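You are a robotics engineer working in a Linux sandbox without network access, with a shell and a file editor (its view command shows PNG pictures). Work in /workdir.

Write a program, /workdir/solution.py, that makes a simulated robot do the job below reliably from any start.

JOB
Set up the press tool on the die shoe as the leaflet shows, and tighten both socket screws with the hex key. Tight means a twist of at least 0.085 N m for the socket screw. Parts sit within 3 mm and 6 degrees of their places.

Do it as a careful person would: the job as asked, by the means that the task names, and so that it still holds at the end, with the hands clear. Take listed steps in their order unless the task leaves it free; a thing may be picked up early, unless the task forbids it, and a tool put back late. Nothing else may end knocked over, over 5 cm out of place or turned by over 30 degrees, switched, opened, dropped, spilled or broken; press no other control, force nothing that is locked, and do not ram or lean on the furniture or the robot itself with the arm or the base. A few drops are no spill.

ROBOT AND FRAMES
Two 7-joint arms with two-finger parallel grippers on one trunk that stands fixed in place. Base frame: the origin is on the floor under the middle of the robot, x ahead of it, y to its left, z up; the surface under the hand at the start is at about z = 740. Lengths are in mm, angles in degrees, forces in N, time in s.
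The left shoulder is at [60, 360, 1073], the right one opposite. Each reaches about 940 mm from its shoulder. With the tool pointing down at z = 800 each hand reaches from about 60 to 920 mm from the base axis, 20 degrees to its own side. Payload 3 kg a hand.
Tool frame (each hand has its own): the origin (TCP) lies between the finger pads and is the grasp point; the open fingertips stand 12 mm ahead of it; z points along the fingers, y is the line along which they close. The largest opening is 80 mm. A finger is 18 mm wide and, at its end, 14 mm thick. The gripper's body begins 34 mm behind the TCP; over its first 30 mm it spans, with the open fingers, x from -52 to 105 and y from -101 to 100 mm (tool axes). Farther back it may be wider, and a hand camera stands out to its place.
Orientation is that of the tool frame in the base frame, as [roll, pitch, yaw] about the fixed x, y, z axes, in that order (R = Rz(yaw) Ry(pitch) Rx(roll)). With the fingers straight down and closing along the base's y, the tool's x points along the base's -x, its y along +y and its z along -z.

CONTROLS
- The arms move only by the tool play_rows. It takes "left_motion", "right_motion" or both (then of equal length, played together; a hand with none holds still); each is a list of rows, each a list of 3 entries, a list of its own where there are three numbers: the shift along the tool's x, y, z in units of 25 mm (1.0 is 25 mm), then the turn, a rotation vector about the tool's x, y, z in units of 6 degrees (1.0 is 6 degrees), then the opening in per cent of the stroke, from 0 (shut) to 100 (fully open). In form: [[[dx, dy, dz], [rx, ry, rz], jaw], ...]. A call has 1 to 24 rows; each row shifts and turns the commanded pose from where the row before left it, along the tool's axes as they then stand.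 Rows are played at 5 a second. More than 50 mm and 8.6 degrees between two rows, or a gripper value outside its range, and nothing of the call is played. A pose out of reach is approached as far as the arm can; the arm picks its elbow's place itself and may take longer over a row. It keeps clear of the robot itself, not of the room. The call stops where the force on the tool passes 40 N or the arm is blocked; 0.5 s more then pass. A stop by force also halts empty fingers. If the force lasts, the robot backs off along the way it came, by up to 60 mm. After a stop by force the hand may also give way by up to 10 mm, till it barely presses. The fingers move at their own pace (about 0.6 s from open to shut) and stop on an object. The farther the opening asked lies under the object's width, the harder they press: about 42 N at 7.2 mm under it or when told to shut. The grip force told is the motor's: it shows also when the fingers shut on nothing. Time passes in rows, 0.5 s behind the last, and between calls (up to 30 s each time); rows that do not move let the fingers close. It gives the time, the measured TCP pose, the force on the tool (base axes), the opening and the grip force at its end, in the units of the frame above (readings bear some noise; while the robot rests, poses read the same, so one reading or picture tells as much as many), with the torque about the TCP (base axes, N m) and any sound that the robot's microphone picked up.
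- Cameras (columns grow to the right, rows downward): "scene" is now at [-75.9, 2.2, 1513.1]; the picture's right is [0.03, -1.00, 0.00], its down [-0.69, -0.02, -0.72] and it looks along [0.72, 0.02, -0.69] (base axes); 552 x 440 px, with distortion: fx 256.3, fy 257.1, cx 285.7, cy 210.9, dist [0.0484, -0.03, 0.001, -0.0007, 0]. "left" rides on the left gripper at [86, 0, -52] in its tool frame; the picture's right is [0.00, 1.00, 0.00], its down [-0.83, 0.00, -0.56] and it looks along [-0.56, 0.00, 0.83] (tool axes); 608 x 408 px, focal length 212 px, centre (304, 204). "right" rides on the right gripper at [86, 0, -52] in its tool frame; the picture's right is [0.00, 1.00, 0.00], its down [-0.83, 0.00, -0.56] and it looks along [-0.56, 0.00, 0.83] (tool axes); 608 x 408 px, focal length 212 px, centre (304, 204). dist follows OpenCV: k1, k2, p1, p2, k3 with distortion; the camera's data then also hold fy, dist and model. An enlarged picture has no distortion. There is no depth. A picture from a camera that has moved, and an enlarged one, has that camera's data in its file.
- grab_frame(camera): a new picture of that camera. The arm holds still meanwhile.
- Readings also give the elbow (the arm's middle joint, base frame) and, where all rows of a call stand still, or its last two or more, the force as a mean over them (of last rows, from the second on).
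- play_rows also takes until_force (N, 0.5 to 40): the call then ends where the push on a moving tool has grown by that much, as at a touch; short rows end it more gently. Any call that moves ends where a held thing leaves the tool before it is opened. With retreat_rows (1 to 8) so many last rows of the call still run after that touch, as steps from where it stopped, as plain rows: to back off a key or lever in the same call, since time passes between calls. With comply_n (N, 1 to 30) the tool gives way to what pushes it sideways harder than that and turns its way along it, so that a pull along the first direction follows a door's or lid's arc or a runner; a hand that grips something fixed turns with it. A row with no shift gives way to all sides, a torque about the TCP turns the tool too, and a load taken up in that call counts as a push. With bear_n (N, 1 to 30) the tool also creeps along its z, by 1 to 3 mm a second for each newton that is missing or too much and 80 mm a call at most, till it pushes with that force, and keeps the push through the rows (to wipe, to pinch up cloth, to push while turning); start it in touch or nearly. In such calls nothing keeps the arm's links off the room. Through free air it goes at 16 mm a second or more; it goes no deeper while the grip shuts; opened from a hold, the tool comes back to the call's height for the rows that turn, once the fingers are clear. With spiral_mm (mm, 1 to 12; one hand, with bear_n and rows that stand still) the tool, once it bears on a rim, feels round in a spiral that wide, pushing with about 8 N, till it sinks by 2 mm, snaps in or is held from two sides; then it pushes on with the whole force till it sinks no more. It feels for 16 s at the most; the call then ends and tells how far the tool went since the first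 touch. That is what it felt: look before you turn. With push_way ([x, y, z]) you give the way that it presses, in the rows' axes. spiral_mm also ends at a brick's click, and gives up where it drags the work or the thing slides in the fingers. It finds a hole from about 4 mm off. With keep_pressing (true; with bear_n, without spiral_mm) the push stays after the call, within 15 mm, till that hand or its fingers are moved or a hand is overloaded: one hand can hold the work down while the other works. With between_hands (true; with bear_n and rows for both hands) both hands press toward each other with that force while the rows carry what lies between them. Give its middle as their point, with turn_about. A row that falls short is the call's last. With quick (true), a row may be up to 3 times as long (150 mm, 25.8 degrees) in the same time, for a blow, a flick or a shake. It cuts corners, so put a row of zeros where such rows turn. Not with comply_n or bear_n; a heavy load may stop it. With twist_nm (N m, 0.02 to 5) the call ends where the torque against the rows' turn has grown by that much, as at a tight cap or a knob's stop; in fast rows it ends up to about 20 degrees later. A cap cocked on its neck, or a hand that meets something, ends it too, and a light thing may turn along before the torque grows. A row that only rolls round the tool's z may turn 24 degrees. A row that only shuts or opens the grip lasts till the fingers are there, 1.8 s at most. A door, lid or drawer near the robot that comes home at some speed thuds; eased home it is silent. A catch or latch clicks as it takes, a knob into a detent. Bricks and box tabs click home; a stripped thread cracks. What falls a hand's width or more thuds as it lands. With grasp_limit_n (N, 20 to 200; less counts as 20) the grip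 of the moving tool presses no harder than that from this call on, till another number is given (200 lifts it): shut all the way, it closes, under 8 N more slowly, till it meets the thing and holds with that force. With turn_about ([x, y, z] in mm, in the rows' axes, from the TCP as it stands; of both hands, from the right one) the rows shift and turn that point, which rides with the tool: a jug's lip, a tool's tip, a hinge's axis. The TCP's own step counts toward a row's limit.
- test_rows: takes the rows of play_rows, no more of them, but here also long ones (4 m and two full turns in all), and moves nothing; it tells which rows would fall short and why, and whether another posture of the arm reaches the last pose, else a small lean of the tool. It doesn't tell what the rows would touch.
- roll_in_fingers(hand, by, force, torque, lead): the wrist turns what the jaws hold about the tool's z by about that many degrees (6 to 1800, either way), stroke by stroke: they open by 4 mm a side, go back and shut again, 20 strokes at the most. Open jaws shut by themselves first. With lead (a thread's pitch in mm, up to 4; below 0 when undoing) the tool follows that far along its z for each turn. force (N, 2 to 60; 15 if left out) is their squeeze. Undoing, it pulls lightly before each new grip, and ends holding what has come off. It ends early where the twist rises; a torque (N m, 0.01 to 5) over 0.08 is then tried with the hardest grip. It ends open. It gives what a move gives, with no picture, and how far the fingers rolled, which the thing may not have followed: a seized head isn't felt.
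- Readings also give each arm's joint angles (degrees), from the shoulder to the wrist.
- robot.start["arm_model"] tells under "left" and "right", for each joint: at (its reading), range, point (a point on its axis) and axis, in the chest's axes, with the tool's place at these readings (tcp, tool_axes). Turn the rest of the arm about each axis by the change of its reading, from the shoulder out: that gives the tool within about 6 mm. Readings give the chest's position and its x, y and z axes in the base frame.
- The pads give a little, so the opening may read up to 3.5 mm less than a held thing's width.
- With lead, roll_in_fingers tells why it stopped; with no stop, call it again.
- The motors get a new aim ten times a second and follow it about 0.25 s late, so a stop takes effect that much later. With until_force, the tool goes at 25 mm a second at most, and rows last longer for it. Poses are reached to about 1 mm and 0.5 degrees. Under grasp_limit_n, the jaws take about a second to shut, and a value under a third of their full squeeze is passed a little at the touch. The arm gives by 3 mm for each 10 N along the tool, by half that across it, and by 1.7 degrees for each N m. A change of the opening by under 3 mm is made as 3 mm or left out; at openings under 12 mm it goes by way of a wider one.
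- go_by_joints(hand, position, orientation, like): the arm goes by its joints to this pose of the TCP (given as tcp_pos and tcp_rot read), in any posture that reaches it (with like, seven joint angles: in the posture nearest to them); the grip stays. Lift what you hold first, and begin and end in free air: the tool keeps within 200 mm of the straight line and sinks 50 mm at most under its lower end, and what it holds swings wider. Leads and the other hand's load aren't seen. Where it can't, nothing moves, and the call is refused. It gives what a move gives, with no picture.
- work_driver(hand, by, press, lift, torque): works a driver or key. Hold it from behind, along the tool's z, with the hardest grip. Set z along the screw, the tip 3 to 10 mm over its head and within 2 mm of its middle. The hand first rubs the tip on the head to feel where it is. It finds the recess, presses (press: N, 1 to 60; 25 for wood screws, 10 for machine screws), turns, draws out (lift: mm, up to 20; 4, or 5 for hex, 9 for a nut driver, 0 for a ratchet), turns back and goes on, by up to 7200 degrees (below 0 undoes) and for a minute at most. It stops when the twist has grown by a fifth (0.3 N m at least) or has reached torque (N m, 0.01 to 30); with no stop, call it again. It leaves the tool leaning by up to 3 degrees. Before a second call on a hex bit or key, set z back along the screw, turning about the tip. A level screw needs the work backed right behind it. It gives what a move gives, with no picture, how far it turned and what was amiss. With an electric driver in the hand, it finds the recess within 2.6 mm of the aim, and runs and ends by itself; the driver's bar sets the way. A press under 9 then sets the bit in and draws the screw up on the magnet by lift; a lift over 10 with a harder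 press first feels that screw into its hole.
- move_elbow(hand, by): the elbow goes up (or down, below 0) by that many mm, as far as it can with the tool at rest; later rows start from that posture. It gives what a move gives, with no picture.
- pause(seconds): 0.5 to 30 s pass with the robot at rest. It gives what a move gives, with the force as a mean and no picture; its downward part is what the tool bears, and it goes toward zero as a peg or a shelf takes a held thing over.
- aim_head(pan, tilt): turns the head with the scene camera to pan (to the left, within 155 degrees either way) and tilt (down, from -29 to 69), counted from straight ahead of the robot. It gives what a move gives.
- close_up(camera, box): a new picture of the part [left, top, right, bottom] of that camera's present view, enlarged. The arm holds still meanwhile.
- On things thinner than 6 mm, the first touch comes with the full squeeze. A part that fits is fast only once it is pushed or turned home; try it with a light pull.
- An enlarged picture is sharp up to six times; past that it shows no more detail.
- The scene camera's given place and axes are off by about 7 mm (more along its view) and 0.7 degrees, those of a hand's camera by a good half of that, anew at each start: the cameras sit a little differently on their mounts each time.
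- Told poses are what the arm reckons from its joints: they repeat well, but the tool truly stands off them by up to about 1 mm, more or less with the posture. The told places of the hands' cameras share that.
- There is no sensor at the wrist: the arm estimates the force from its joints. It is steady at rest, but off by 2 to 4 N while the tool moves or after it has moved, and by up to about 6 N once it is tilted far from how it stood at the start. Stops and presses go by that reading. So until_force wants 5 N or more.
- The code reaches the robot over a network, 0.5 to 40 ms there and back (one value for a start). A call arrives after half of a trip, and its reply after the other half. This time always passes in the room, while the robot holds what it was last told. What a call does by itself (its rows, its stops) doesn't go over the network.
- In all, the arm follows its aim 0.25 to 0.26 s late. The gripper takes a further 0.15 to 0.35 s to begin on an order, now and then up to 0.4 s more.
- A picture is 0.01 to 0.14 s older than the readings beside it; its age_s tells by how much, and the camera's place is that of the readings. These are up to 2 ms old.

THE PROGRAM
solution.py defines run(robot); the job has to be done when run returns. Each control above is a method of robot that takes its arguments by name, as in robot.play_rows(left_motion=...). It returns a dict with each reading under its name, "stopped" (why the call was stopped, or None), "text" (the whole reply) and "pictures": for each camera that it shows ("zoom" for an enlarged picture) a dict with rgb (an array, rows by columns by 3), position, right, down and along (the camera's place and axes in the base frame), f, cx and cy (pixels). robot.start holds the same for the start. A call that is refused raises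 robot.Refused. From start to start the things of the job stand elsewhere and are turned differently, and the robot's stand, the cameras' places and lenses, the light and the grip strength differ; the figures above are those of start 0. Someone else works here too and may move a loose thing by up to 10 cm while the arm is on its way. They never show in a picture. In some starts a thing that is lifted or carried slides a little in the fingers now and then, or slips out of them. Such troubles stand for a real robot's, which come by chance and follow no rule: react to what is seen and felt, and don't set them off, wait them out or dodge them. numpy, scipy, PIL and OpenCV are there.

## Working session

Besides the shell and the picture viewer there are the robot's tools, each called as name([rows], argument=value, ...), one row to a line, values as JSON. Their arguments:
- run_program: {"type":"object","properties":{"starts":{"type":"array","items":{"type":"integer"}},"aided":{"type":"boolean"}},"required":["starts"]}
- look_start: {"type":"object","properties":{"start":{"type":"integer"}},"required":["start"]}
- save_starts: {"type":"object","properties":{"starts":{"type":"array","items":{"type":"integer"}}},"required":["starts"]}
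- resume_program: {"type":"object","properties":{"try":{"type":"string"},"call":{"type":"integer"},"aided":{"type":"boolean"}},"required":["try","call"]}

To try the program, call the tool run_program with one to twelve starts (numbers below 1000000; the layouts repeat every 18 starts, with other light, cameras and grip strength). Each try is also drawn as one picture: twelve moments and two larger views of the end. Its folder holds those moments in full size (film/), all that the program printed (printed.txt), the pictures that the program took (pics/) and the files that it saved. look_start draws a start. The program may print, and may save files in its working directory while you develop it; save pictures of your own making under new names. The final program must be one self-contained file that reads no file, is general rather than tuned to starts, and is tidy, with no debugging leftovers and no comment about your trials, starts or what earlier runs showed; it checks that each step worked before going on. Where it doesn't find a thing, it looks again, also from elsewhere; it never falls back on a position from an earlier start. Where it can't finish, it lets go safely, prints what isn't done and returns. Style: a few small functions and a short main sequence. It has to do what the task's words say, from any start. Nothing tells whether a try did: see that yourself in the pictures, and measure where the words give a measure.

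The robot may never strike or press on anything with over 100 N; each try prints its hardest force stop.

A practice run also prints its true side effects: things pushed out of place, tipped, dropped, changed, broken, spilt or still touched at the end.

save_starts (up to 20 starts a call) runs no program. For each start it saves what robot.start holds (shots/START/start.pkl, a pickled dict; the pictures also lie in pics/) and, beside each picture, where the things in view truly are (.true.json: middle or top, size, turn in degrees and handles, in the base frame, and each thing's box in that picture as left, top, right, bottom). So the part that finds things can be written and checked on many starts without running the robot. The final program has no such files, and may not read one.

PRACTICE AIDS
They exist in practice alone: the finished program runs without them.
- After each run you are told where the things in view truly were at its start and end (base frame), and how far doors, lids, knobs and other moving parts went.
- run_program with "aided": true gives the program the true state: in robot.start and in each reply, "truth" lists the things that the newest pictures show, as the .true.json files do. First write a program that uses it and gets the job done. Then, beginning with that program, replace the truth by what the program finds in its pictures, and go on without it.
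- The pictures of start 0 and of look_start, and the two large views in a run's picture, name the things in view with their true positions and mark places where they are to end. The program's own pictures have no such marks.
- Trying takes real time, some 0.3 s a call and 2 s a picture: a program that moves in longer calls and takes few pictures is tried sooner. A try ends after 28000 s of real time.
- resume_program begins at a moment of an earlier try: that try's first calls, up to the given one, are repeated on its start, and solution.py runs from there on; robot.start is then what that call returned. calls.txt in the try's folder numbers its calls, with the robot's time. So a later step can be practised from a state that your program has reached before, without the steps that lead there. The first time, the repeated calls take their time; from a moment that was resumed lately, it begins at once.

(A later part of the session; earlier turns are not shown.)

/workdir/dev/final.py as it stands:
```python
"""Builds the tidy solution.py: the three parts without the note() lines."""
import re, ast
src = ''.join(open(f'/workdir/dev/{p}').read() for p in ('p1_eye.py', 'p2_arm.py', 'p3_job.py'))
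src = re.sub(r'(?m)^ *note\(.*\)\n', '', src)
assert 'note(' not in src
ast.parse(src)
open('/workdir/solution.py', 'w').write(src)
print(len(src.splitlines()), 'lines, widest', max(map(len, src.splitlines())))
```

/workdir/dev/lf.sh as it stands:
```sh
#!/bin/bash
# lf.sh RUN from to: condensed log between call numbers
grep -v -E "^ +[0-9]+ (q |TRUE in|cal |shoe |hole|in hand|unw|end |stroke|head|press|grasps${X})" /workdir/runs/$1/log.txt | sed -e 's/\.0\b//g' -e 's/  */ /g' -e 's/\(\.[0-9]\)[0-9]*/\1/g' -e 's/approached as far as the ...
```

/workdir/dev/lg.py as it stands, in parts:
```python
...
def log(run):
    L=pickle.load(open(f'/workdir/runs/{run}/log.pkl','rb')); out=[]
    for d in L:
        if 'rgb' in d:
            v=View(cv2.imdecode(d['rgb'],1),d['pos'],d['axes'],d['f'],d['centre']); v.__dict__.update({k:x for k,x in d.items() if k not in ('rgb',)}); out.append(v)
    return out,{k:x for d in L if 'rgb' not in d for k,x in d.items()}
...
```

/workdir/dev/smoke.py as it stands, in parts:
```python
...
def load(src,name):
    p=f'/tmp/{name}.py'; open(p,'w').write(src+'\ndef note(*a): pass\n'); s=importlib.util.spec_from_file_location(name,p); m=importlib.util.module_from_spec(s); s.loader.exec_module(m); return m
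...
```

run_program(starts=[500,501,502,503,504,505,506,507,508,509,510,511], aided=true)

```text
start 500: the program ran to its end; ended at 2086 s after 1069 calls; force stops 3, the hardest at 51 N; side effects: none; picture: runs/057_start500/film.png
truly, at the start (base frame, mm): large die button middle [698.0, -183.0, 778.0], turned -83.0 degrees; large punch middle [611.0, -258.0, 771.0], turned -90.0 degrees; small die button middle [578.0, -181.0, 778.0], turned 58.0 degrees; small punch middle [611.0, -148.0, 771.0], turned -90.0 degrees; small die button middle [642.0, -315.0, 778.0], turned -161.0 degrees; small punch middle [611.0, -203.0, 771.0], turned -90.0 degrees; guide pillar middle [767.0, -203.0, 800.0], turned -90.0 degrees; gauge pin middle [533.0, -313.0, 764.0], turned -90.0 degrees; die spring middle [731.0, -273.0, 781.0], turned -105.0 degrees; guide pillar middle [767.0, -258.0, 800.0], turned -90.0 degrees; gauge pin middle [611.0, -313.0, 764.0], turned -90.0 degrees; die spring middle [577.0, -307.0, 781.0], turned -51.0 degrees; stripper plate middle [653.0, 260.0, 764.0], turned -90.0 degrees; punch plate middle [568.0, 260.0, 767.0], turned -90.0 degrees; shank plate middle [738.0, 260.0, 778.0], turned -90.0 degrees; socket screw middle [689.0, -258.0, 766.0], turned -90.0 degrees
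truly, at the end (base frame, mm): large die button middle [688.0, 20.0, 766.0], turned -103.0 degrees; large punch middle [688.0, 21.0, 806.0], turned -79.0 degrees; small die button middle [688.0, -6.0, 766.0], turned 59.0 degrees; small punch middle [688.0, -5.0, 806.0], turned -90.0 degrees; small die button middle [688.0, 46.0, 766.0], turned -135.0 degrees; small punch middle [688.0, 47.0, 806.0], turned -89.0 degrees; guide pillar middle [688.0, -37.0, 800.0], turned -124.0 degrees; gauge pin middle [728.0, -25.0, 773.0], turned -141.0 degrees; die spring middle [688.0, -37.0, 798.0], turned -115.0 degrees; guide pillar middle [688.0, 79.0, 800.0], turned -79.0 degrees; gauge pin middle [728.0, 65.0, 773.0], turned 122.0 degrees; die spring middle [688.0, 79.0, 798.0], turned -52.0 degrees; stripper plate middle [688.0, 21.0, 780.0], turned -90.0 degrees; punch plate middle [688.0, 21.0, 818.0], turned -90.0 degrees; shank plate middle [688.0, 21.0, 848.0], turned -90.0 degrees; socket screw middle [687.0, -20.0, 836.0], turned -91.0 degrees
guide pillar: it slipped out of the fingers; looking again
guide pillar: it slipped out of the fingers; looking again
die spring: it slipped out of the fingers; looking again
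large punch: it slipped out of the fingers; looking again
large punch: it slipped out of the fingers; looking again
T HARNESS drop
OK 0 767
T HARNESS drop
FAILED 1068 HARNESS cap
END 1069 2086.0 {'play_rows': 1404, 'close_up': 118, 'go_by_joints': 3} 2085

start 501: the program ran to its end; ended at 1319 s after 746 calls; force stops 0; side effects: none; picture: runs/057_start501/film.png
truly, at the start (base frame, mm): large die button middle [649.0, -261.0, 778.0], turned -114.0 degrees; large punch middle [561.0, -358.0, 771.0], turned -90.0 degrees; small die button middle [706.0, -255.0, 778.0], turned -177.0 degrees; small punch middle [561.0, -248.0, 771.0], turned -90.0 degrees; small die button middle [518.0, -295.0, 778.0], turned -148.0 degrees; small punch middle [561.0, -303.0, 771.0], turned -90.0 degrees; guide pillar middle [717.0, -303.0, 800.0], turned -90.0 degrees; gauge pin middle [483.0, -413.0, 764.0], turned -90.0 degrees; die spring middle [505.0, -250.0, 781.0], turned 14.0 degrees; guide pillar middle [717.0, -358.0, 800.0], turned -90.0 degrees; gauge pin middle [561.0, -413.0, 764.0], turned -90.0 degrees; die spring middle [510.0, -374.0, 781.0], turned 137.0 degrees; stripper plate middle [603.0, 160.0, 764.0], turned -90.0 degrees; punch plate middle [518.0, 160.0, 767.0], turned -90.0 degrees; shank plate middle [688.0, 160.0, 778.0], turned -90.0 degrees; socket screw middle [639.0, -358.0, 766.0], turned -90.0 degrees
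truly, at the end (base frame, mm): large die button middle [638.0, -80.0, 766.0], turned -108.0 degrees; large punch middle [637.0, -80.0, 806.0], turned -82.0 degrees; small die button middle [638.0, -106.0, 766.0], turned -152.0 degrees; small punch middle [637.0, -106.0, 806.0], turned -90.0 degrees; small die button middle [638.0, -54.0, 766.0], turned -172.0 degrees; small punch middle [637.0, -54.0, 806.0], turned -81.0 degrees; guide pillar middle [638.0, -138.0, 800.0], turned -89.0 degrees; die spring middle [637.0, -137.0, 798.0], turned 14.0 degrees; guide pillar middle [638.0, -22.0, 800.0], turned -90.0 degrees; gauge pin middle [678.0, -125.0, 773.0], turned -179.0 degrees; die spring middle [638.0, -21.0, 798.0], turned 140.0 degrees; stripper plate middle [638.0, -79.0, 780.0], turned -90.0 degrees; punch plate middle [637.0, -80.0, 818.0], turned -90.0 degrees; shank plate middle [637.0, -79.0, 848.0], turned -90.0 degrees; socket screw middle [637.0, -39.0, 836.0], turned -123.0 degrees; socket screw middle [637.0, -121.0, 836.0], turned -129.0 degrees
large punch: the large punch does not go in; looking again
T HARNESS drop
FAILED 746 the hex key is not in sight
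END 746 1319.0 {'play_rows': 1000, 'close_up': 91, 'go_by_joints': 5} 1356

start 502: the program ran to its end; ended at 1204 s after 699 calls; force stops 0; side effects: none; picture: runs/057_start502/film.png
truly, at the start (base frame, mm): large die button middle [574.0, -180.0, 778.0], turned -83.0 degrees; large punch middle [611.0, -258.0, 771.0], turned -90.0 degrees; small die button middle [576.0, -298.0, 778.0], turned 109.0 degrees; small punch middle [611.0, -148.0, 771.0], turned -90.0 degrees; small die button middle [649.0, -213.0, 778.0], turned -66.0 degrees; small punch middle [611.0, -203.0, 771.0], turned -90.0 degrees; guide pillar middle [767.0, -203.0, 800.0], turned -90.0 degrees; gauge pin middle [533.0, -313.0, 764.0], turned -90.0 degrees; die spring middle [551.0, -250.0, 781.0], turned -153.0 degrees; guide pillar middle [767.0, -258.0, 800.0], turned -90.0 degrees; gauge pin middle [611.0, -313.0, 764.0], turned -90.0 degrees; die spring middle [700.0, -193.0, 781.0], turned 120.0 degrees; stripper plate middle [653.0, 260.0, 764.0], turned -90.0 degrees; punch plate middle [570.0, 260.0, 767.0], turned -89.0 degrees; shank plate middle [738.0, 260.0, 778.0], turned -90.0 degrees; socket screw middle [689.0, -258.0, 766.0], turned -90.0 degrees
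truly, at the end (base frame, mm): large die button middle [688.0, 20.0, 766.0], turned -76.0 degrees; large punch middle [611.0, -258.0, 771.0], turned -90.0 degrees; small die button middle [688.0, -6.0, 766.0], turned 106.0 degrees; small punch middle [691.0, 21.0, 806.0], turned -168.0 degrees; small die button middle [688.0, 46.0, 766.0], turned -92.0 degrees; small punch middle [689.0, 47.0, 806.0], turned -90.0 degrees; guide pillar middle [688.0, -38.0, 800.0], turned -81.0 degrees; gauge pin middle [728.0, 65.0, 773.0], turned -180.0 degrees; die spring middle [688.0, -38.0, 798.0], turned -158.0 degrees; guide pillar middle [688.0, 78.0, 800.0], turned -78.0 degrees; gauge pin middle [728.0, -25.0, 773.0], turned -180.0 degrees; die spring middle [688.0, 78.0, 798.0], turned 111.0 degrees; stripper plate middle [688.0, 20.0, 780.0], turned -90.0 degrees; punch plate middle [689.0, 21.0, 818.0], turned -90.0 degrees; shank plate middle [738.0, 260.0, 778.0], turned -90.0 degrees; socket screw middle [689.0, -258.0, 766.0], turned -90.0 degrees
FAILED 699 the small punch is not in sight
END 699 1203.5 {'play_rows': 978, 'close_up': 88} 1312

start 503: the program ran to its end; ended at 2169 s after 1144 calls; force stops 0; side effects: none; picture: runs/057_start503/film.png
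truly, at the start (base frame, mm): large die button middle [605.0, -158.0, 778.0], turned -90.0 degrees; large punch middle [661.0, -208.0, 771.0], turned -90.0 degrees; small die button middle [699.0, -193.0, 778.0], turned 134.0 degrees; small punch middle [661.0, -98.0, 771.0], turned -90.0 degrees; small die button middle [763.0, -179.0, 778.0], turned -3.0 degrees; small punch middle [661.0, -153.0, 771.0], turned -90.0 degrees; guide pillar middle [817.0, -153.0, 800.0], turned -90.0 degrees; gauge pin middle [583.0, -263.0, 764.0], turned -90.0 degrees; die spring middle [792.0, -93.0, 781.0], turned 9.0 degrees; guide pillar middle [817.0, -208.0, 800.0], turned -90.0 degrees; gauge pin middle [661.0, -263.0, 764.0], turned -90.0 degrees; die spring middle [616.0, -111.0, 781.0], turned -175.0 degrees; stripper plate middle [703.0, 310.0, 764.0], turned -90.0 degrees; punch plate middle [618.0, 310.0, 767.0], turned -90.0 degrees; shank plate middle [788.0, 310.0, 778.0], turned -90.0 degrees; socket screw middle [739.0, -208.0, 766.0], turned -90.0 degrees
truly, at the end (base frame, mm): large die button middle [738.0, 70.0, 766.0], turned -89.0 degrees; large punch middle [737.0, 71.0, 806.0], turned -90.0 degrees; small die button middle [738.0, 44.0, 766.0], turned -166.0 degrees; small punch middle [737.0, 45.0, 806.0], turned -86.0 degrees; small die button middle [738.0, 96.0, 766.0], turned -80.0 degrees; small punch middle [738.0, 97.0, 806.0], turned -98.0 degrees; guide pillar middle [738.0, 13.0, 800.0], turned -78.0 degrees; die spring middle [738.0, 128.0, 798.0], turned 22.0 degrees; guide pillar middle [738.0, 129.0, 800.0], turned -92.0 degrees; die spring middle [738.0, 13.0, 798.0], turned -173.0 degrees; stripper plate middle [738.0, 70.0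, 780.0], turned -90.0 degrees; punch plate middle [737.0, 71.0, 818.0], turned -90.0 degrees; shank plate middle [738.0, 71.0, 848.0], turned -91.0 degrees; socket screw middle [737.0, 30.0, 836.0], turned -71.0 degrees; socket screw middle [737.0, 112.0, 836.0], turned -120.0 degrees; pin cap middle [698.0, 502.0, 758.0], turned -90.0 degrees
die spring: it slipped out of the fingers; looking again
shank plate: it slipped out of the fingers; looking again
shank plate: it slipped out of the fingers; looking again
T HARNESS drop
OK 0 830
T HARNESS drop
OK 1 892
T HARNESS drop
OK 2 938
T HARNESS drop
FAILED 1144 the hex key is not in sight
END 1144 2168.9 {'play_rows': 1380, 'close_up': 130, 'go_by_joints': 5} 1950

start 504: the program ran to its end; ended at 2032 s after 1035 calls; force stops 2, the hardest at 44 N; side effects: none; picture: runs/057_start504/film.png
truly, at the start (base frame, mm): large die button middle [724.0, -150.0, 778.0], turned 85.0 degrees; large punch middle [611.0, -208.0, 771.0], turned -90.0 degrees; small die button middle [525.0, -164.0, 778.0], turned -114.0 degrees; small punch middle [611.0, -98.0, 771.0], turned -90.0 degrees; small die button middle [565.0, -189.0, 778.0], turned -142.0 degrees; small punch middle [611.0, -153.0, 771.0], turned -90.0 degrees; guide pillar middle [767.0, -153.0, 800.0], turned -90.0 degrees; gauge pin middle [533.0, -263.0, 764.0], turned -90.0 degrees; die spring middle [722.0, -85.0, 781.0], turned -91.0 degrees; guide pillar middle [767.0, -208.0, 800.0], turned -90.0 degrees; gauge pin middle [611.0, -263.0, 764.0], turned -90.0 degrees; die spring middle [659.0, -125.0, 781.0], turned -60.0 degrees; stripper plate middle [653.0, 310.0, 764.0], turned -90.0 degrees; punch plate middle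 [568.0, 310.0, 767.0], turned -90.0 degrees; shank plate middle [738.0, 310.0, 778.0], turned -90.0 degrees; socket screw middle [689.0, -208.0, 766.0], turned -90.0 degrees
truly, at the end (base frame, mm): large die button middle [688.0, 70.0, 766.0], turned 17.0 degrees; large punch middle [688.0, 71.0, 806.0], turned -91.0 degrees; small die button middle [688.0, 44.0, 766.0], turned -109.0 degrees; small punch middle [687.0, 45.0, 806.0], turned -92.0 degrees; small die button middle [688.0, 96.0, 766.0], turned -135.0 degrees; small punch middle [688.0, 97.0, 806.0], turned -92.0 degrees; guide pillar middle [688.0, 129.0, 800.0], turned -95.0 degrees; die spring middle [688.0, 129.0, 798.0], turned -78.0 degrees; guide pillar middle [687.0, 13.0, 800.0], turned -101.0 degrees; die spring middle [688.0, 13.0, 798.0], turned -68.0 degrees; stripper plate middle [688.0, 71.0, 780.0], turned -90.0 degrees; punch plate middle [687.0, 71.0, 818.0], turned -90.0 degrees; shank plate middle [687.0, 71.0, 848.0], turned -90.0 degrees; socket screw middle [687.0, 30.0, 836.0], turned -90.0 degrees; socket screw middle [687.0, 112.0, 836.0], turned -150.0 degrees; spindle washer middle [538.0, 510.0, 763.0], turned -90.0 degrees
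small die button: it slipped out of the fingers; looking again
small die button: it slipped out of the fingers; looking again
T HARNESS drop
OK 0 734
T HARNESS drop
FAILED 1035 HARNESS cap
END 1035 2031.5 {'play_rows': 1404, 'close_up': 116, 'go_by_joints': 6} 2027

start 505: the program ran to its end; ended at 1867 s after 933 calls; force stops 1, the hardest at 40 N; side effects: none; picture: runs/057_start505/film.png
truly, at the start (base frame, mm): large die button middle [703.0, -201.0, 778.0], turned -107.0 degrees; large punch middle [611.0, -258.0, 771.0], turned -90.0 degrees; small die button middle [659.0, -207.0, 778.0], turned 1.0 degrees; small punch middle [611.0, -148.0, 771.0], turned -90.0 degrees; small die button middle [520.0, -241.0, 778.0], turned -94.0 degrees; small punch middle [611.0, -203.0, 771.0], turned -90.0 degrees; guide pillar middle [767.0, -203.0, 800.0], turned -90.0 degrees; gauge pin middle [533.0, -313.0, 764.0], turned -90.0 degrees; die spring middle [543.0, -190.0, 781.0], turned -88.0 degrees; guide pillar middle [767.0, -258.0, 800.0], turned -90.0 degrees; gauge pin middle [611.0, -313.0, 764.0], turned -90.0 degrees; die spring middle [651.0, -282.0, 781.0], turned 3.0 degrees; stripper plate middle [653.0, 260.0, 764.0], turned -90.0 degrees; punch plate middle [568.0, 260.0, 767.0], turned -90.0 degrees; shank plate middle [738.0, 260.0, 778.0], turned -90.0 degrees; socket screw middle [689.0, -258.0, 766.0], turned -90.0 degrees
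truly, at the end (base frame, mm): large die button middle [688.0, 20.0, 766.0], turned 17.0 degrees; large punch middle [688.0, 21.0, 806.0], turned -90.0 degrees; small die button middle [688.0, 46.0, 766.0], turned 37.0 degrees; small punch middle [688.0, -5.0, 806.0], turned -170.0 degrees; small die button middle [688.0, -6.0, 766.0], turned -118.0 degrees; small punch middle [688.0, 47.0, 806.0], turned -89.0 degrees; guide pillar middle [688.0, -37.0, 800.0], turned -90.0 degrees; gauge pin middle [728.0, -25.0, 773.0], turned 180.0 degrees; die spring middle [689.0, -37.0, 798.0], turned -86.0 degrees; guide pillar middle [688.0, 79.0, 800.0], turned -93.0 degrees; gauge pin middle [728.0, 65.0, 773.0], turned -180.0 degrees; die spring middle [688.0, 79.0, 798.0], turned -21.0 degrees; stripper plate middle [688.0, 21.0, 780.0], turned -90.0 degrees; punch plate middle [688.0, 22.0, 818.0], turned -89.0 degrees; shank plate middle [688.0, 22.0, 848.0], turned -89.0 degrees; socket screw middle [689.0, -19.0, 836.0], turned -90.0 degrees
small die button: it slipped out of the fingers; looking again
small die button: it slipped out of the fingers; looking again
small die button: the fingers did not get the small die button; looking again
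small die button: the fingers did not get the small die button; looking again
die spring: it slipped out of the fingers; looking again
die spring: it slipped out of the fingers; looking again
small punch: it slipped out of the fingers; looking again
T HARNESS drop
FAILED 933 the hex key is not in sight
END 933 1867.2 {'play_rows': 1204, 'close_up': 111, 'go_by_joints': 1} 1800

start 506: the program ran to its end; ended at 2010 s after 1049 calls; force stops 0; side effects: none; picture: runs/057_start506/film.png
truly, at the start (base frame, mm): large die button middle [597.0, -157.0, 778.0], turned -66.0 degrees; large punch middle [661.0, -258.0, 771.0], turned -90.0 degrees; small die button middle [702.0, -276.0, 778.0], turned -172.0 degrees; small punch middle [661.0, -148.0, 771.0], turned -90.0 degrees; small die button middle [589.0, -236.0, 778.0], turned 174.0 degrees; small punch middle [661.0, -203.0, 771.0], turned -90.0 degrees; guide pillar middle [817.0, -203.0, 800.0], turned -90.0 degrees; gauge pin middle [583.0, -313.0, 764.0], turned -90.0 degrees; die spring middle [697.0, -157.0, 781.0], turned -97.0 degrees; guide pillar middle [817.0, -258.0, 800.0], turned -90.0 degrees; gauge pin middle [661.0, -313.0, 764.0], turned -90.0 degrees; die spring middle [702.0, -229.0, 781.0], turned 21.0 degrees; stripper plate middle [703.0, 260.0, 764.0], turned -90.0 degrees; punch plate middle [618.0, 260.0, 767.0], turned -90.0 degrees; shank plate middle [788.0, 260.0, 778.0], turned -90.0 degrees; socket screw middle [739.0, -258.0, 766.0], turned -90.0 degrees
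truly, at the end (base frame, mm): large die button middle [738.0, 20.0, 766.0], turned -67.0 degrees; large punch middle [738.0, 21.0, 806.0], turned -88.0 degrees; small die button middle [738.0, 46.0, 766.0], turned 179.0 degrees; small punch middle [738.0, -5.0, 806.0], turned -91.0 degrees; small die button middle [738.0, -6.0, 766.0], turned 172.0 degrees; small punch middle [737.0, 46.0, 806.0], turned 56.0 degrees; guide pillar middle [738.0, -38.0, 800.0], turned -83.0 degrees; gauge pin middle [778.0, -25.0, 773.0], turned -180.0 degrees; die spring middle [739.0, -37.0, 798.0], turned -103.0 degrees; guide pillar middle [737.0, 78.0, 800.0], turned -82.0 degrees; gauge pin middle [778.0, 65.0, 773.0], turned -90.0 degrees; die spring middle [737.0, 78.0, 798.0], turned 12.0 degrees; stripper plate middle [738.0, 20.0, 780.0], turned -89.0 degrees; punch plate middle [738.0, 21.0, 818.0], turned -89.0 degrees; shank plate middle [738.0, 21.0, 848.0], turned -88.0 degrees; socket screw middle [738.0, -20.0, 836.0], turned -92.0 degrees
T HARNESS drop
FAILED 1049 HARNESS cap
END 1049 2009.9 {'play_rows': 1500, 'close_up': 109, 'go_by_joints': 1} 2039

start 507: the program ran to its end; ended at 1437 s after 795 calls; force stops 0; side effects: none; picture: runs/057_start507/film.png
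truly, at the start (base frame, mm): large die button middle [622.0, -315.0, 778.0], turned -25.0 degrees; large punch middle [661.0, -308.0, 771.0], turned -90.0 degrees; small die button middle [728.0, -195.0, 778.0], turned -3.0 degrees; small punch middle [661.0, -198.0, 771.0], turned -90.0 degrees; small die button middle [767.0, -230.0, 778.0], turned -115.0 degrees; small punch middle [661.0, -253.0, 771.0], turned -90.0 degrees; guide pillar middle [817.0, -253.0, 800.0], turned -90.0 degrees; gauge pin middle [583.0, -363.0, 764.0], turned -90.0 degrees; die spring middle [706.0, -268.0, 781.0], turned 18.0 degrees; guide pillar middle [817.0, -308.0, 800.0], turned -90.0 degrees; gauge pin middle [661.0, -363.0, 764.0], turned -90.0 degrees; die spring middle [778.0, -290.0, 781.0], turned -177.0 degrees; stripper plate middle [703.0, 210.0, 764.0], turned -90.0 degrees; punch plate middle [618.0, 210.0, 767.0], turned -90.0 degrees; shank plate middle [788.0, 210.0, 778.0], turned -90.0 degrees; socket screw middle [739.0, -308.0, 766.0], turned -90.0 degrees
truly, at the end (base frame, mm): large die button middle [738.0, -30.0, 766.0], turned 9.0 degrees; large punch middle [739.0, -30.0, 806.0], turned -91.0 degrees; small die button middle [738.0, -4.0, 766.0], turned -5.0 degrees; small punch middle [739.0, -55.0, 806.0], turned -91.0 degrees; small die button middle [738.0, -56.0, 766.0], turned 155.0 degrees; small punch middle [738.0, -3.0, 806.0], turned -106.0 degrees; guide pillar middle [738.0, 29.0, 800.0], turned -94.0 degrees; gauge pin middle [778.0, -75.0, 773.0], turned 178.0 degrees; die spring middle [738.0, 29.0, 798.0], turned 24.0 degrees; guide pillar middle [739.0, -87.0, 800.0], turned -91.0 degrees; gauge pin middle [778.0, 15.0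, 773.0], turned -175.0 degrees; die spring middle [738.0, -87.0, 798.0], turned -158.0 degrees; stripper plate middle [738.0, -29.0, 781.0], turned -90.0 degrees; punch plate middle [739.0, -29.0, 818.0], turned -90.0 degrees; shank plate middle [739.0, -29.0, 848.0], turned -90.0 degrees; socket screw middle [738.0, 12.0, 836.0], turned -150.0 degrees
large die button: it slipped out of the fingers; looking again
T HARNESS drop
FAILED 795 the hex key is not in sight
END 795 1437.2 {'play_rows': 1039, 'close_up': 93} 1484

start 508: the program ran to its end; ended at 1388 s after 805 calls; force stops 0; side effects: none; picture: runs/057_start508/film.png
truly, at the start (base frame, mm): large die button middle [444.0, -333.0, 778.0], turned -13.0 degrees; large punch middle [511.0, -358.0, 771.0], turned -90.0 degrees; small die button middle [584.0, -241.0, 778.0], turned 180.0 degrees; small punch middle [511.0, -248.0, 771.0], turned -90.0 degrees; small die button middle [550.0, -386.0, 778.0], turned -50.0 degrees; small punch middle [511.0, -303.0, 771.0], turned -90.0 degrees; guide pillar middle [667.0, -303.0, 800.0], turned -90.0 degrees; gauge pin middle [433.0, -413.0, 764.0], turned -90.0 degrees; die spring middle [630.0, -267.0, 781.0], turned 94.0 degrees; guide pillar middle [667.0, -358.0, 800.0], turned -90.0 degrees; die spring middle [622.0, -361.0, 781.0], turned 95.0 degrees; stripper plate middle [553.0, 160.0, 764.0], turned -90.0 degrees; punch plate middle [468.0, 160.0, 767.0], turned -90.0 degrees; shank plate middle [638.0, 160.0, 778.0], turned -90.0 degrees; socket screw middle [589.0, -358.0, 766.0], turned -90.0 degrees; socket screw middle [589.0, -413.0, 766.0], turned -90.0 degrees
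truly, at the end (base frame, mm): large punch middle [589.0, -79.0, 806.0], turned -90.0 degrees; small die button middle [588.0, -54.0, 766.0], turned 180.0 degrees; small punch middle [589.0, -105.0, 806.0], turned -91.0 degrees; small die button middle [588.0, -106.0, 766.0], turned -61.0 degrees; small punch middle [589.0, -53.0, 806.0], turned -90.0 degrees; guide pillar middle [588.0, -21.0, 800.0], turned -90.0 degrees; die spring middle [588.0, -137.0, 798.0], turned 93.0 degrees; guide pillar middle [588.0, -137.0, 800.0], turned -91.0 degrees; die spring middle [588.0, -21.0, 798.0], turned 100.0 degrees; stripper plate middle [588.0, -79.0, 780.0], turned -90.0 degrees; punch plate middle [588.0, -79.0, 818.0], turned -90.0 degrees; shank plate middle [588.0, -79.0, 848.0], turned -89.0 degrees; socket screw middle [589.0, -120.0, 836.0], turned -81.0 degrees; socket screw middle [588.0, -38.0, 836.0], turned -142.0 degrees; pin cap middle [548.0, 352.0, 758.0], turned -90.0 degrees; spindle washer middle [438.0, 360.0, 763.0], turned -90.0 degrees
large punch: the large punch does not go in; looking again
T HARNESS drop
FAILED 805 the hex key is not in sight
END 805 1388.4 {'play_rows': 1047, 'close_up': 91, 'go_by_joints': 6} 1440

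start 509: the program ran to its end; ended at 1957 s after 982 calls; force stops 0; side effects: none; picture: runs/057_start509/film.png
truly, at the start (base frame, mm): large die button middle [716.0, -260.0, 778.0], turned 93.0 degrees; large punch middle [611.0, -308.0, 771.0], turned -90.0 degrees; small die button middle [646.0, -354.0, 778.0], turned 31.0 degrees; small punch middle [611.0, -198.0, 771.0], turned -90.0 degrees; small die button middle [565.0, -235.0, 778.0], turned 45.0 degrees; small punch middle [611.0, -253.0, 771.0], turned -90.0 degrees; guide pillar middle [767.0, -253.0, 800.0], turned -90.0 degrees; gauge pin middle [533.0, -363.0, 764.0], turned -90.0 degrees; die spring middle [755.0, -209.0, 781.0], turned -129.0 degrees; guide pillar middle [767.0, -308.0, 800.0], turned -90.0 degrees; gauge pin middle [611.0, -363.0, 764.0], turned -90.0 degrees; die spring middle [663.0, -207.0, 781.0], turned 84.0 degrees; stripper plate middle [653.0, 210.0, 764.0], turned -90.0 degrees; punch plate middle [568.0, 210.0, 767.0], turned -90.0 degrees; shank plate middle [738.0, 210.0, 778.0], turned -90.0 degrees; socket screw middle [689.0, -308.0, 766.0], turned -90.0 degrees
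truly, at the end (base frame, mm): large die button middle [688.0, -30.0, 766.0], turned -18.0 degrees; large punch middle [687.0, -31.0, 806.0], turned -91.0 degrees; small die button middle [688.0, -4.0, 766.0], turned -72.0 degrees; small punch middle [687.0, -57.0, 806.0], turned -93.0 degrees; small die button middle [688.0, -56.0, 766.0], turned 45.0 degrees; small punch middle [687.0, -4.0, 806.0], turned -74.0 degrees; guide pillar middle [688.0, -88.0, 800.0], turned -83.0 degrees; gauge pin middle [728.0, 15.0, 773.0], turned 150.0 degrees; die spring middle [688.0, -88.0, 798.0], turned -130.0 degrees; guide pillar middle [688.0, 28.0, 800.0], turned -99.0 degrees; gauge pin middle [728.0, -75.0, 773.0], turned 173.0 degrees; die spring middle [687.0, 28.0, 798.0], turned 86.0 degrees; stripper plate middle [688.0, -30.0, 781.0], turned -90.0 degrees; punch plate middle [687.0, -31.0, 818.0], turned -90.0 degrees; shank plate middle [687.0, -31.0, 848.0], turned -90.0 degrees; socket screw middle [687.0, -72.0, 836.0], turned -90.0 degrees
small die button: it slipped out of the fingers; looking again
large die button: it slipped out of the fingers; looking again
socket screw: it slipped out of the fingers; looking again
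T HARNESS drop
FAILED 982 HARNESS cap
END 982 1956.9 {'play_rows': 1354, 'close_up': 119, 'go_by_joints': 5} 1947

start 510: the program ran to its end; ended at 2475 s after 1473 calls; force stops 2, the hardest at 40 N; side effects: none; picture: runs/057_start510/film.png
truly, at the start (base frame, mm): large die button middle [589.0, -265.0, 778.0], turned -166.0 degrees; large punch middle [661.0, -258.0, 771.0], turned -90.0 degrees; small die button middle [782.0, -163.0, 778.0], turned -42.0 degrees; small punch middle [661.0, -148.0, 771.0], turned -90.0 degrees; small die button middle [620.0, -214.0, 778.0], turned -34.0 degrees; small punch middle [661.0, -203.0, 771.0], turned -90.0 degrees; guide pillar middle [817.0, -203.0, 800.0], turned -90.0 degrees; gauge pin middle [583.0, -313.0, 764.0], turned -90.0 degrees; die spring middle [731.0, -222.0, 781.0], turned 96.0 degrees; guide pillar middle [817.0, -258.0, 800.0], turned -90.0 degrees; gauge pin middle [661.0, -313.0, 764.0], turned -90.0 degrees; die spring middle [587.0, -157.0, 781.0], turned -75.0 degrees; stripper plate middle [703.0, 260.0, 764.0], turned -90.0 degrees; punch plate middle [618.0, 260.0, 767.0], turned -90.0 degrees; shank plate middle [788.0, 260.0, 778.0], turned -90.0 degrees; socket screw middle [739.0, -258.0, 766.0], turned -90.0 degrees
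truly, at the end (base frame, mm): large die button middle [738.0, 20.0, 766.0], turned -166.0 degrees; large punch middle [739.0, 21.0, 806.0], turned -92.0 degrees; small die button middle [738.0, -6.0, 766.0], turned -45.0 degrees; small punch middle [739.0, -5.0, 806.0], turned -91.0 degrees; small die button middle [738.0, 46.0, 766.0], turned -16.0 degrees; small punch middle [738.0, 47.0, 806.0], turned -91.0 degrees; guide pillar middle [739.0, 78.0, 800.0], turned -91.0 degrees; gauge pin middle [778.0, -25.0, 773.0], turned 178.0 degrees; die spring middle [739.0, 78.0, 798.0], turned 100.0 degrees; guide pillar middle [739.0, -38.0, 800.0], turned -94.0 degrees; gauge pin middle [778.0, 65.0, 773.0], turned -92.0 degrees; die spring middle [739.0, -37.0, 798.0], turned -68.0 degrees; stripper plate middle [738.0, 21.0, 780.0], turned -90.0 degrees; punch plate middle [739.0, 21.0, 818.0], turned -90.0 degrees; shank plate middle [739.0, 21.0, 848.0], turned -90.0 degrees; socket screw middle [739.0, 62.0, 836.0], turned -91.0 degrees
small die button: it slipped out of the fingers; looking again
large punch: the large punch does not go in; looking again
shank plate: the shank plate does not go in; looking again
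socket screw: the socket screw does not go in; looking again
T HARNESS drop
OK 0 1264
T HARNESS drop
OK 1 1361
T the right arm did not get to [ 820. -312.  775.]
OK 2 1411
T HARNESS drop
OK 3 1473
END 1473 2474.7 {'play_rows': 1934, 'close_up': 131, 'go_by_joints': 2} 2466

start 511: the program ran to its end; ended at 1827 s after 1083 calls; force stops 0; side effects: none; picture: runs/057_start511/film.png
truly, at the start (base frame, mm): large die button middle [768.0, -167.0, 778.0], turned -31.0 degrees; large punch middle [661.0, -258.0, 771.0], turned -90.0 degrees; small die button middle [699.0, -179.0, 778.0], turned -143.0 degrees; small punch middle [661.0, -148.0, 771.0], turned -90.0 degrees; small die button middle [587.0, -152.0, 778.0], turned -56.0 degrees; small punch middle [661.0, -203.0, 771.0], turned -90.0 degrees; guide pillar middle [817.0, -203.0, 800.0], turned -90.0 degrees; gauge pin middle [583.0, -313.0, 764.0], turned -90.0 degrees; die spring middle [775.0, -269.0, 781.0], turned 18.0 degrees; guide pillar middle [817.0, -258.0, 800.0], turned -90.0 degrees; gauge pin middle [661.0, -313.0, 764.0], turned -90.0 degrees; die spring middle [845.0, -130.0, 781.0], turned -32.0 degrees; stripper plate middle [703.0, 260.0, 764.0], turned -90.0 degrees; punch plate middle [618.0, 260.0, 767.0], turned -90.0 degrees; shank plate middle [788.0, 260.0, 778.0], turned -90.0 degrees; socket screw middle [739.0, -258.0, 766.0], turned -90.0 degrees
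truly, at the end (base frame, mm): large die button middle [738.0, 20.0, 766.0], turned -36.0 degrees; large punch middle [738.0, 20.0, 806.0], turned -91.0 degrees; small die button middle [738.0, -6.0, 766.0], turned -141.0 degrees; small punch middle [738.0, -6.0, 806.0], turned -91.0 degrees; small die button middle [738.0, 46.0, 766.0], turned -56.0 degrees; small punch middle [739.0, 46.0, 806.0], turned -89.0 degrees; guide pillar middle [738.0, -38.0, 800.0], turned -91.0 degrees; gauge pin middle [778.0, 65.0, 773.0], turned -84.0 degrees; die spring middle [739.0, 78.0, 798.0], turned 25.0 degrees; guide pillar middle [739.0, 78.0, 800.0], turned -98.0 degrees; gauge pin middle [778.0, -25.0, 773.0], turned -179.0 degrees; die spring middle [737.0, -38.0, 798.0], turned 53.0 degrees; stripper plate middle [738.0, 20.0, 780.0], turned -90.0 degrees; punch plate middle [738.0, 20.0, 818.0], turned -91.0 degrees; shank plate middle [738.0, 21.0, 848.0], turned -91.0 degrees; socket screw middle [738.0, -21.0, 836.0], turned -89.0 degrees
T HARNESS drop
OK 0 842
T HARNESS drop
OK 1 927
T HARNESS drop
OK 2 993
T HARNESS drop
OK 3 1083
END 1083 1826.7 {'play_rows': 1341, 'close_up': 88} 1749
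```

```bash
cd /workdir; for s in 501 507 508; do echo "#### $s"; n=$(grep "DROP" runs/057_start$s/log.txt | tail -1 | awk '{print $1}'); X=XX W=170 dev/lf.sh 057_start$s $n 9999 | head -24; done
```

```text
#### 501
 637 DROP [ 709.3 -139.2 849.0]
T HARNESS drop
 648 survey [ 618.2 -139.8 791. ] [([650, -33, 932, 5, -3], 0.2)] 1
 648 TRUTH set()
 648 grasps [25, 24, 24]
 653 inspect [650.2 -32.9 932.1 4.6 -3.0] [('hex key', [653.3, -36.5, 928.3, 4.9, -4.7], 0.2)]
 661 survey [ 600.8 -314.9 791. ] [] 0
 661 TRUTH set()
 670 survey [600.2 -79.9 791. ] [([641, -52, 941, 179, -9], 0.2)] 1
 670 TRUTH set()
 670 grasps [25, 24, 24]
 675 inspect [640.8 -52.3 940.8 179.4 -9.2] [('hex key', [638.3, -58.5, 942, 154.9, -6.8], 0.1)]
 685 survey [599.5 160.0 791. ] [] 0
 685 TRUTH set()
 697 survey [ 458.5 -210.3 791. ] [] 0
 697 TRUTH set()
 707 survey [457.8 49.6 791. ] [] 0
 707 TRUTH set()
 717 survey [ 459.3 -470.3 791. ] [] 0
 717 TRUTH set()
 727 survey [558.0 -20.0 791. ] [] 0
 727 TRUTH set()
 736 survey [ 558.7 -280.0 791. ] [] 0
 736 TRUTH set()
#### 507
 685 DROP [ 696.8 -213.7 775.6 ]
T HARNESS drop
 696 survey [ 696.6 -214. 791. ] [] 0
 696 TRUTH set()
 705 survey [ 696.7 -264.1 791. ] [] 0
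 705 TRUTH set()
 714 survey [699.9 -29.2 791. ] [] 0
 714 TRUTH set()
 724 survey [703.1 210.7 791. ] [] 0
 724 TRUTH set()
 733 survey [ 556.2 -157.2 791. ] [([710, 0, 783, 177, 59], 0.3), ([725, -114, 774, 270, -1], 0.2)] 2
 733 TRUTH set()
 734 grasps [-154, -154, -155]
 739 inspect [709.7 0.0 783.1 176.7 58.7] [('hex key', [700.2, 5.9, 770.5, 179.7, 2], 0.0)]
 739 grasps [-96, -96, -98]
 743 inspect [ 725.1 -113.8 774.2 269.9 -0.8 ] [('hex key', [716.1, -120, 770.5, 450, 2], 0.1)]
 752 survey [559.7 102.6 791. ] [([725, 46, 770, 453, 3], 0.2)] 1
 752 TRUTH set()
 752 grasps [-134, -134, -136]
 757 inspect [725.3 46.2 769.9 452.5 3.4] [('hex key', [721.8, 39.2, 770.5, 450.9, 2], 0.2)]
 768 survey [ 552.6 -417.2 791. ] [] 0
 768 TRUTH set()
 777 survey [658.7 31.3 791. ] [] 0
 777 TRUTH set()
#### 508
 694 DROP [ 774.2 -219.7 864.5]
T HARNESS drop
 707 survey [ 567.9 -219.4 791. ] [([599, -125, 937, 4, 12], 0.2)] 1
 707 TRUTH set()
 707 grasps [25, 24, 24]
 712 inspect [ 599.3 -124.9 936.5 3.7 12.1] [('hex key', [603.5, -127, 932.8, -16.1, 9.9], 0.2)]
 720 survey [ 549.1 -314.5 791. ] [] 0
 720 TRUTH set()
 731 survey [549.9 -79.5 791. ] [] 0
 731 TRUTH set()
 741 survey [550.8 160.4 791. ] [] 0
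 741 TRUTH set()
 752 survey [ 407.5 -209.0 791. ] [([576, -159, 768, 267, 5], 0.2)] 1
 752 TRUTH set()
 753 grasps [-161, -161, -162]
 758 inspect [ 576.0 -158.6 768.0 266.9 5.4] [('hex key', [568.2, -158.4, 770.5, 444.9, 2], 0.0)]
 767 survey [408.4 50.9 791. ] [([565, -37, 773, 524, 44], 0.2)] 1
 767 TRUTH set()
 769 grasps []
 778 survey [ 406.5 -469.0 791. ] [] 0
 778 TRUTH set()
 787 survey [508.1 -19.4 791. ] [] 0
 787 TRUTH set()
 796 survey [ 507.2 -279.4 791. ] [] 0
```

```bash
cd /workdir && cat dev/lg.py; python3 - <<'E'
import re,pickle,numpy as np,cv2
ims=[]
for s in range(500,512):
    L=pickle.load(open(f'runs/057_start{s}/log.pkl','rb')); st=L[-1]['states']; shoe=st[max(st)]['arms'][1]['shoe']; out=[]
    for l in open(f'runs/057_start{s}/log.txt'):
        if 'DROP' in l: n=int(l.split()[0]); p=np.array(re.findall(r'-?\d+\.\d*',l),float); out.append(f'{n}:{(p-shoe[:3]).round().astype(int).tolist()}')
        if l.startswith(('OK','FAILED')): out.append(l.split()[0])
    print(s,*out)
E
```

```text
import sys; sys.path.insert(0,'/workdir/dev')
from core import *
def log(run):
    L=pickle.load(open(f'/workdir/runs/{run}/log.pkl','rb')); out=[]
    for d in L:
        if 'rgb' in d:
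            v=View(cv2.imdecode(d['rgb'],1),d['pos'],d['axes'],d['f'],d['centre']); v.__dict__.update({k:x for k,x in d.items() if k not in ('rgb',)}); out.append(v)
    return out,{k:x for d in L if 'rgb' not in d for k,x in d.items()}
def sheet(views,cols=4,w=int(__import__("os").environ.get("W",300)),out='/tmp/m.png'):
    ims=[]
    for i,v in views:
        im=cv2.rotate(v.rgb[:,:,::-1],cv2.ROTATE_180); s=w/max(im.shape[:2]); im=cv2.resize(im,None,fx=s,fy=s,interpolation=cv2.INTER_AREA)
        cv2.putText(im,'%d %s'%(i,v.tag),(2,12),0,.42,(0,255,255),1); ims.append(im)
    h=max(i.shape[0] for i in ims); M=np.zeros((h*((len(ims)+cols-1)//cols),w*cols,3),np.uint8)
    for k,im in enumerate(ims): M[k//cols*h:k//cols*h+im.shape[0],k%cols*w:k%cols*w+im.shape[1]]=im
    cv2.imwrite(out,M)
if __name__=='__main__':
    V,_=log(sys.argv[1])
    if len(sys.argv)==2: print(' | '.join('%d %s'%(i,v.tag) for i,v in enumerate(V)))
    else: sheet([(int(i),V[int(i)]) for i in sys.argv[2:]])
500 715:[-89, -92, 7] OK 778:[-25, -207, 7] FAILED
501 637:[71, -59, 81] FAILED
502 FAILED
503 779:[-26, -42, 36] OK 841:[-88, -101, 8] OK 903:[71, -277, 8] OK 948:[75, -138, 7] FAILED
504 683:[-81, -140, 8] OK 746:[113, -109, 8] FAILED
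505 836:[18, -40, 59] FAILED
506 758:[28, -43, 56] FAILED
507 685:[-41, -184, 8] FAILED
508 694:[186, -140, 97] FAILED
509 691:[-91, -77, -2] FAILED
510 1202:[-88, -104, 6] OK 1275:[-83, -126, 6] OK 1372:[81, -332, 51] OK 1422:[-73, -148, 8] OK
511 605:[-74, -157, 7] OK 852:[36, -277, 7] OK 938:[-45, -187, 6] OK 1005:[-36, -196, 7] OK
```

```bash
cd /workdir && cat > /tmp/sh.py <<'E'
import sys,pickle,numpy as np,cv2
cols,w=int(sys.argv[1]),int(sys.argv[2]); ims=[]; C={}
for a in sys.argv[3:]:
    run,call,k=a.split(':')
    if run not in C: C[run]=pickle.load(open(f'/workdir/runs/{run}/log.pkl','rb'))[:-1]
    V=[d for d in C[run] if int(d['tag'].split()[0])>=int(call)]
    for j in k.split(','):
        d=V[int(j)]; im=cv2.rotate(cv2.imdecode(d['rgb'],1)[:,:,::-1],cv2.ROTATE_180); s=min(w/im.shape[1],.72*w/im.shape[0]); im=cv2.resize(im,None,fx=s,fy=s,interpolation=cv2.INTER_AREA)
        cv2.putText(im,run[9:]+' '+d['tag'],(2,14),0,.5,(0,255,255),1); ims.append(im)
h=max(i.shape[0] for i in ims); M=np.zeros((h*-(-len(ims)//cols),w*cols,3),np.uint8)
for k,im in enumerate(ims): M[k//cols*h:k//cols*h+im.shape[0],k%cols*w:k%cols*w+im.shape[1]]=im
cv2.imwrite('/tmp/m.png',M)
E
python3 /tmp/sh.py 3 560 057_start500:778:1 057_start507:685:1 057_start509:691:1 057_start501:637:3 057_start503:948:3 057_start504:746:3 057_start505:836:3 057_start506:758:3 057_start508:694:3
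for s in 500:778 509:691; do echo "#### $s"; X=XX W=150 dev/lf.sh 057_start${s%:*} ${s#*:} 9999 | grep -v TRUTH | head -32; done
```

```text
#### 500:778
 778 DROP [ 662.3 -185.6 774.7 ]
T HARNESS drop
 789 survey [ 662.3 -185.2 791. ] [([704, -146, 772, 464, 0], 0.4)] 1
 791 grasps [22, 21, 20]
 792 SHORT , row 20 (row 20: the arm is stretched; short by 5 mm and 0 degrees)
 793 SHORT , row 1 (row 1: the arm is stretched; short by 5 mm and 0 degrees)
 794 SHORT , row 1 (row 1: the arm is stretched; short by 5 mm and 0 degrees)
 798 inspect [ 704.2 -145.7 772.4 464.3 0.3] [('hex key', [703.8, -146.6, 773.4, 464.5, -0.6], 0.7)]
 798 grasps [22, 21, 20]
 798 grasp left [ 714.2 -187.2 778.7 ] 644.4 19.8
 800 SHORT , row 16 (row 16: the arm is stretched; short by 6 mm and 0 degrees)
 800 short 29.4
 801 grasp left [ 716.6 -196.5 778.7 ] 644.4 19.8
 805 SHORT , row 11 (row 11: the arm is stretched; short by 6 mm and 0 degrees)
 805 short 55.1
 806 grasp left [ 711.8 -177.9 778.7 ] 644.4 19.8
 808 SHORT , row 20 (row 20: the arm is stretched; short by 6 mm and 0 degrees)
 808 short 10.1
 809 grasp left [ 721.2 -214.3 778.7 ] 644.4 19.8
 810 SHORT , row 2 (row 2: the arm is stretched; short by 20 mm and 4 degrees)
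 811 SHORT , row 1 (row 1: the arm is stretched; short by 12 mm and 2 degrees)
 812 SHORT , row 1 (row 1: the arm is stretched; short by 10 mm and 2 degrees)
 T the left arm did not get to [ 721. -214. 882.]
 824 survey [ 667.3 -205. 791. ] [([704, -145, 773, 104, 1], 0.4)] 1
 825 grasps [22, 21, 20]
 826 SHORT , row 20 (row 20: the arm is stretched; short by 5 mm and 0 degrees)
 827 SHORT , row 1 (row 1: the arm is stretched; short by 5 mm and 0 degrees)
 828 SHORT , row 1 (row 1: the arm is stretched; short by 4 mm and 0 degrees)
 832 inspect [ 704. -145.5 772.8 104.4 0.9] [('hex key', [703.9, -146.8, 774.2, 104.3, -0.2], 0.7)]
 832 grasps [22, 21, 20]
 832 grasp left [ 714.2 -187.4 778.7 ] 284.2 19.8
 834 SHORT , row 13 (row 13: the arm is stretched; short by 6 mm and 0 degrees)
#### 509:691
 691 DROP [ 597.5 -107.0 765.8]
T HARNESS drop
 703 survey [ 597.6 -106.9 791. ] [([613, -17, 759, 496, -20], 0.2)] 3
 704 grasps [-142, -142, -143]
 708 inspect [612.7 -17.2 758.5 495.7 -20.2] [('hex key', [612, -17.1, 753.8, 498, -27.3], 0.5)]
 708 grasps [-159, -159, -160]
 708 grasp left [597.2 -33.4 759.8] 588.0 36
 710 short 41.3
 711 grasp left [597.2 -33.4 759.8] 588.0 26
 713 short 41.7
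 715 drag [-104.0 93.6 0. ] [607.2 -22.3 768.7] 588.0
 T the fingers meet something beside the hex key
 731 survey [505.1 69.7 791. ] [([607, -23, 752, 490, -19], 0.3)] 3
 731 grasps [-67, -68, -69]
 736 inspect [607.4 -23.2 752.3 489.8 -18.9] [('hex key', [607.9, -24.6, 753, 490.3, -17.1], 0.6)]
 736 grasps [-70, -72, -73]
 736 grasp left [591.1 -38.7 759.0] 400.2 36
 739 short -0.3
 740 carry [[608, -25], [582, -27], [566, -28], [546, -29], [546, -29]] [161, 161, 161, 161, 161, 161, 161, 161, 161, 161, 161, 161, 161, 161, 161, 16
 741 STOP stopped in row 11 (left hand): the held thing left the tool; the commanded pose is now the measured one 
 T it slipped out of the fingers
 754 survey [592.3 -39.8 791. ] [([615, -34, 767, 134, -4], 0.2)] 3
 757 grasps [-128, -129, -130]
 761 inspect [615.2 -33.6 767.2 133.7 -4.1] [('hex key', [616.5, -32.9, 765, 135.9, 2.6], 0.4)]
 761 grasps [-168, -168, -169]
 761 grasp left [601.2 -48.6 770.9] 225.8 36
 764 short 28.7
 766 grasp left [601.2 -48.6 770.9] 225.8 26
 768 short 27.7
 769 drag [-94.4 32.7 0. ] [616.5 -32.8 779.8] 225.8
 T the fingers meet something beside the hex key
 786 survey [521.9 -1.4 791. ] [] 2
```

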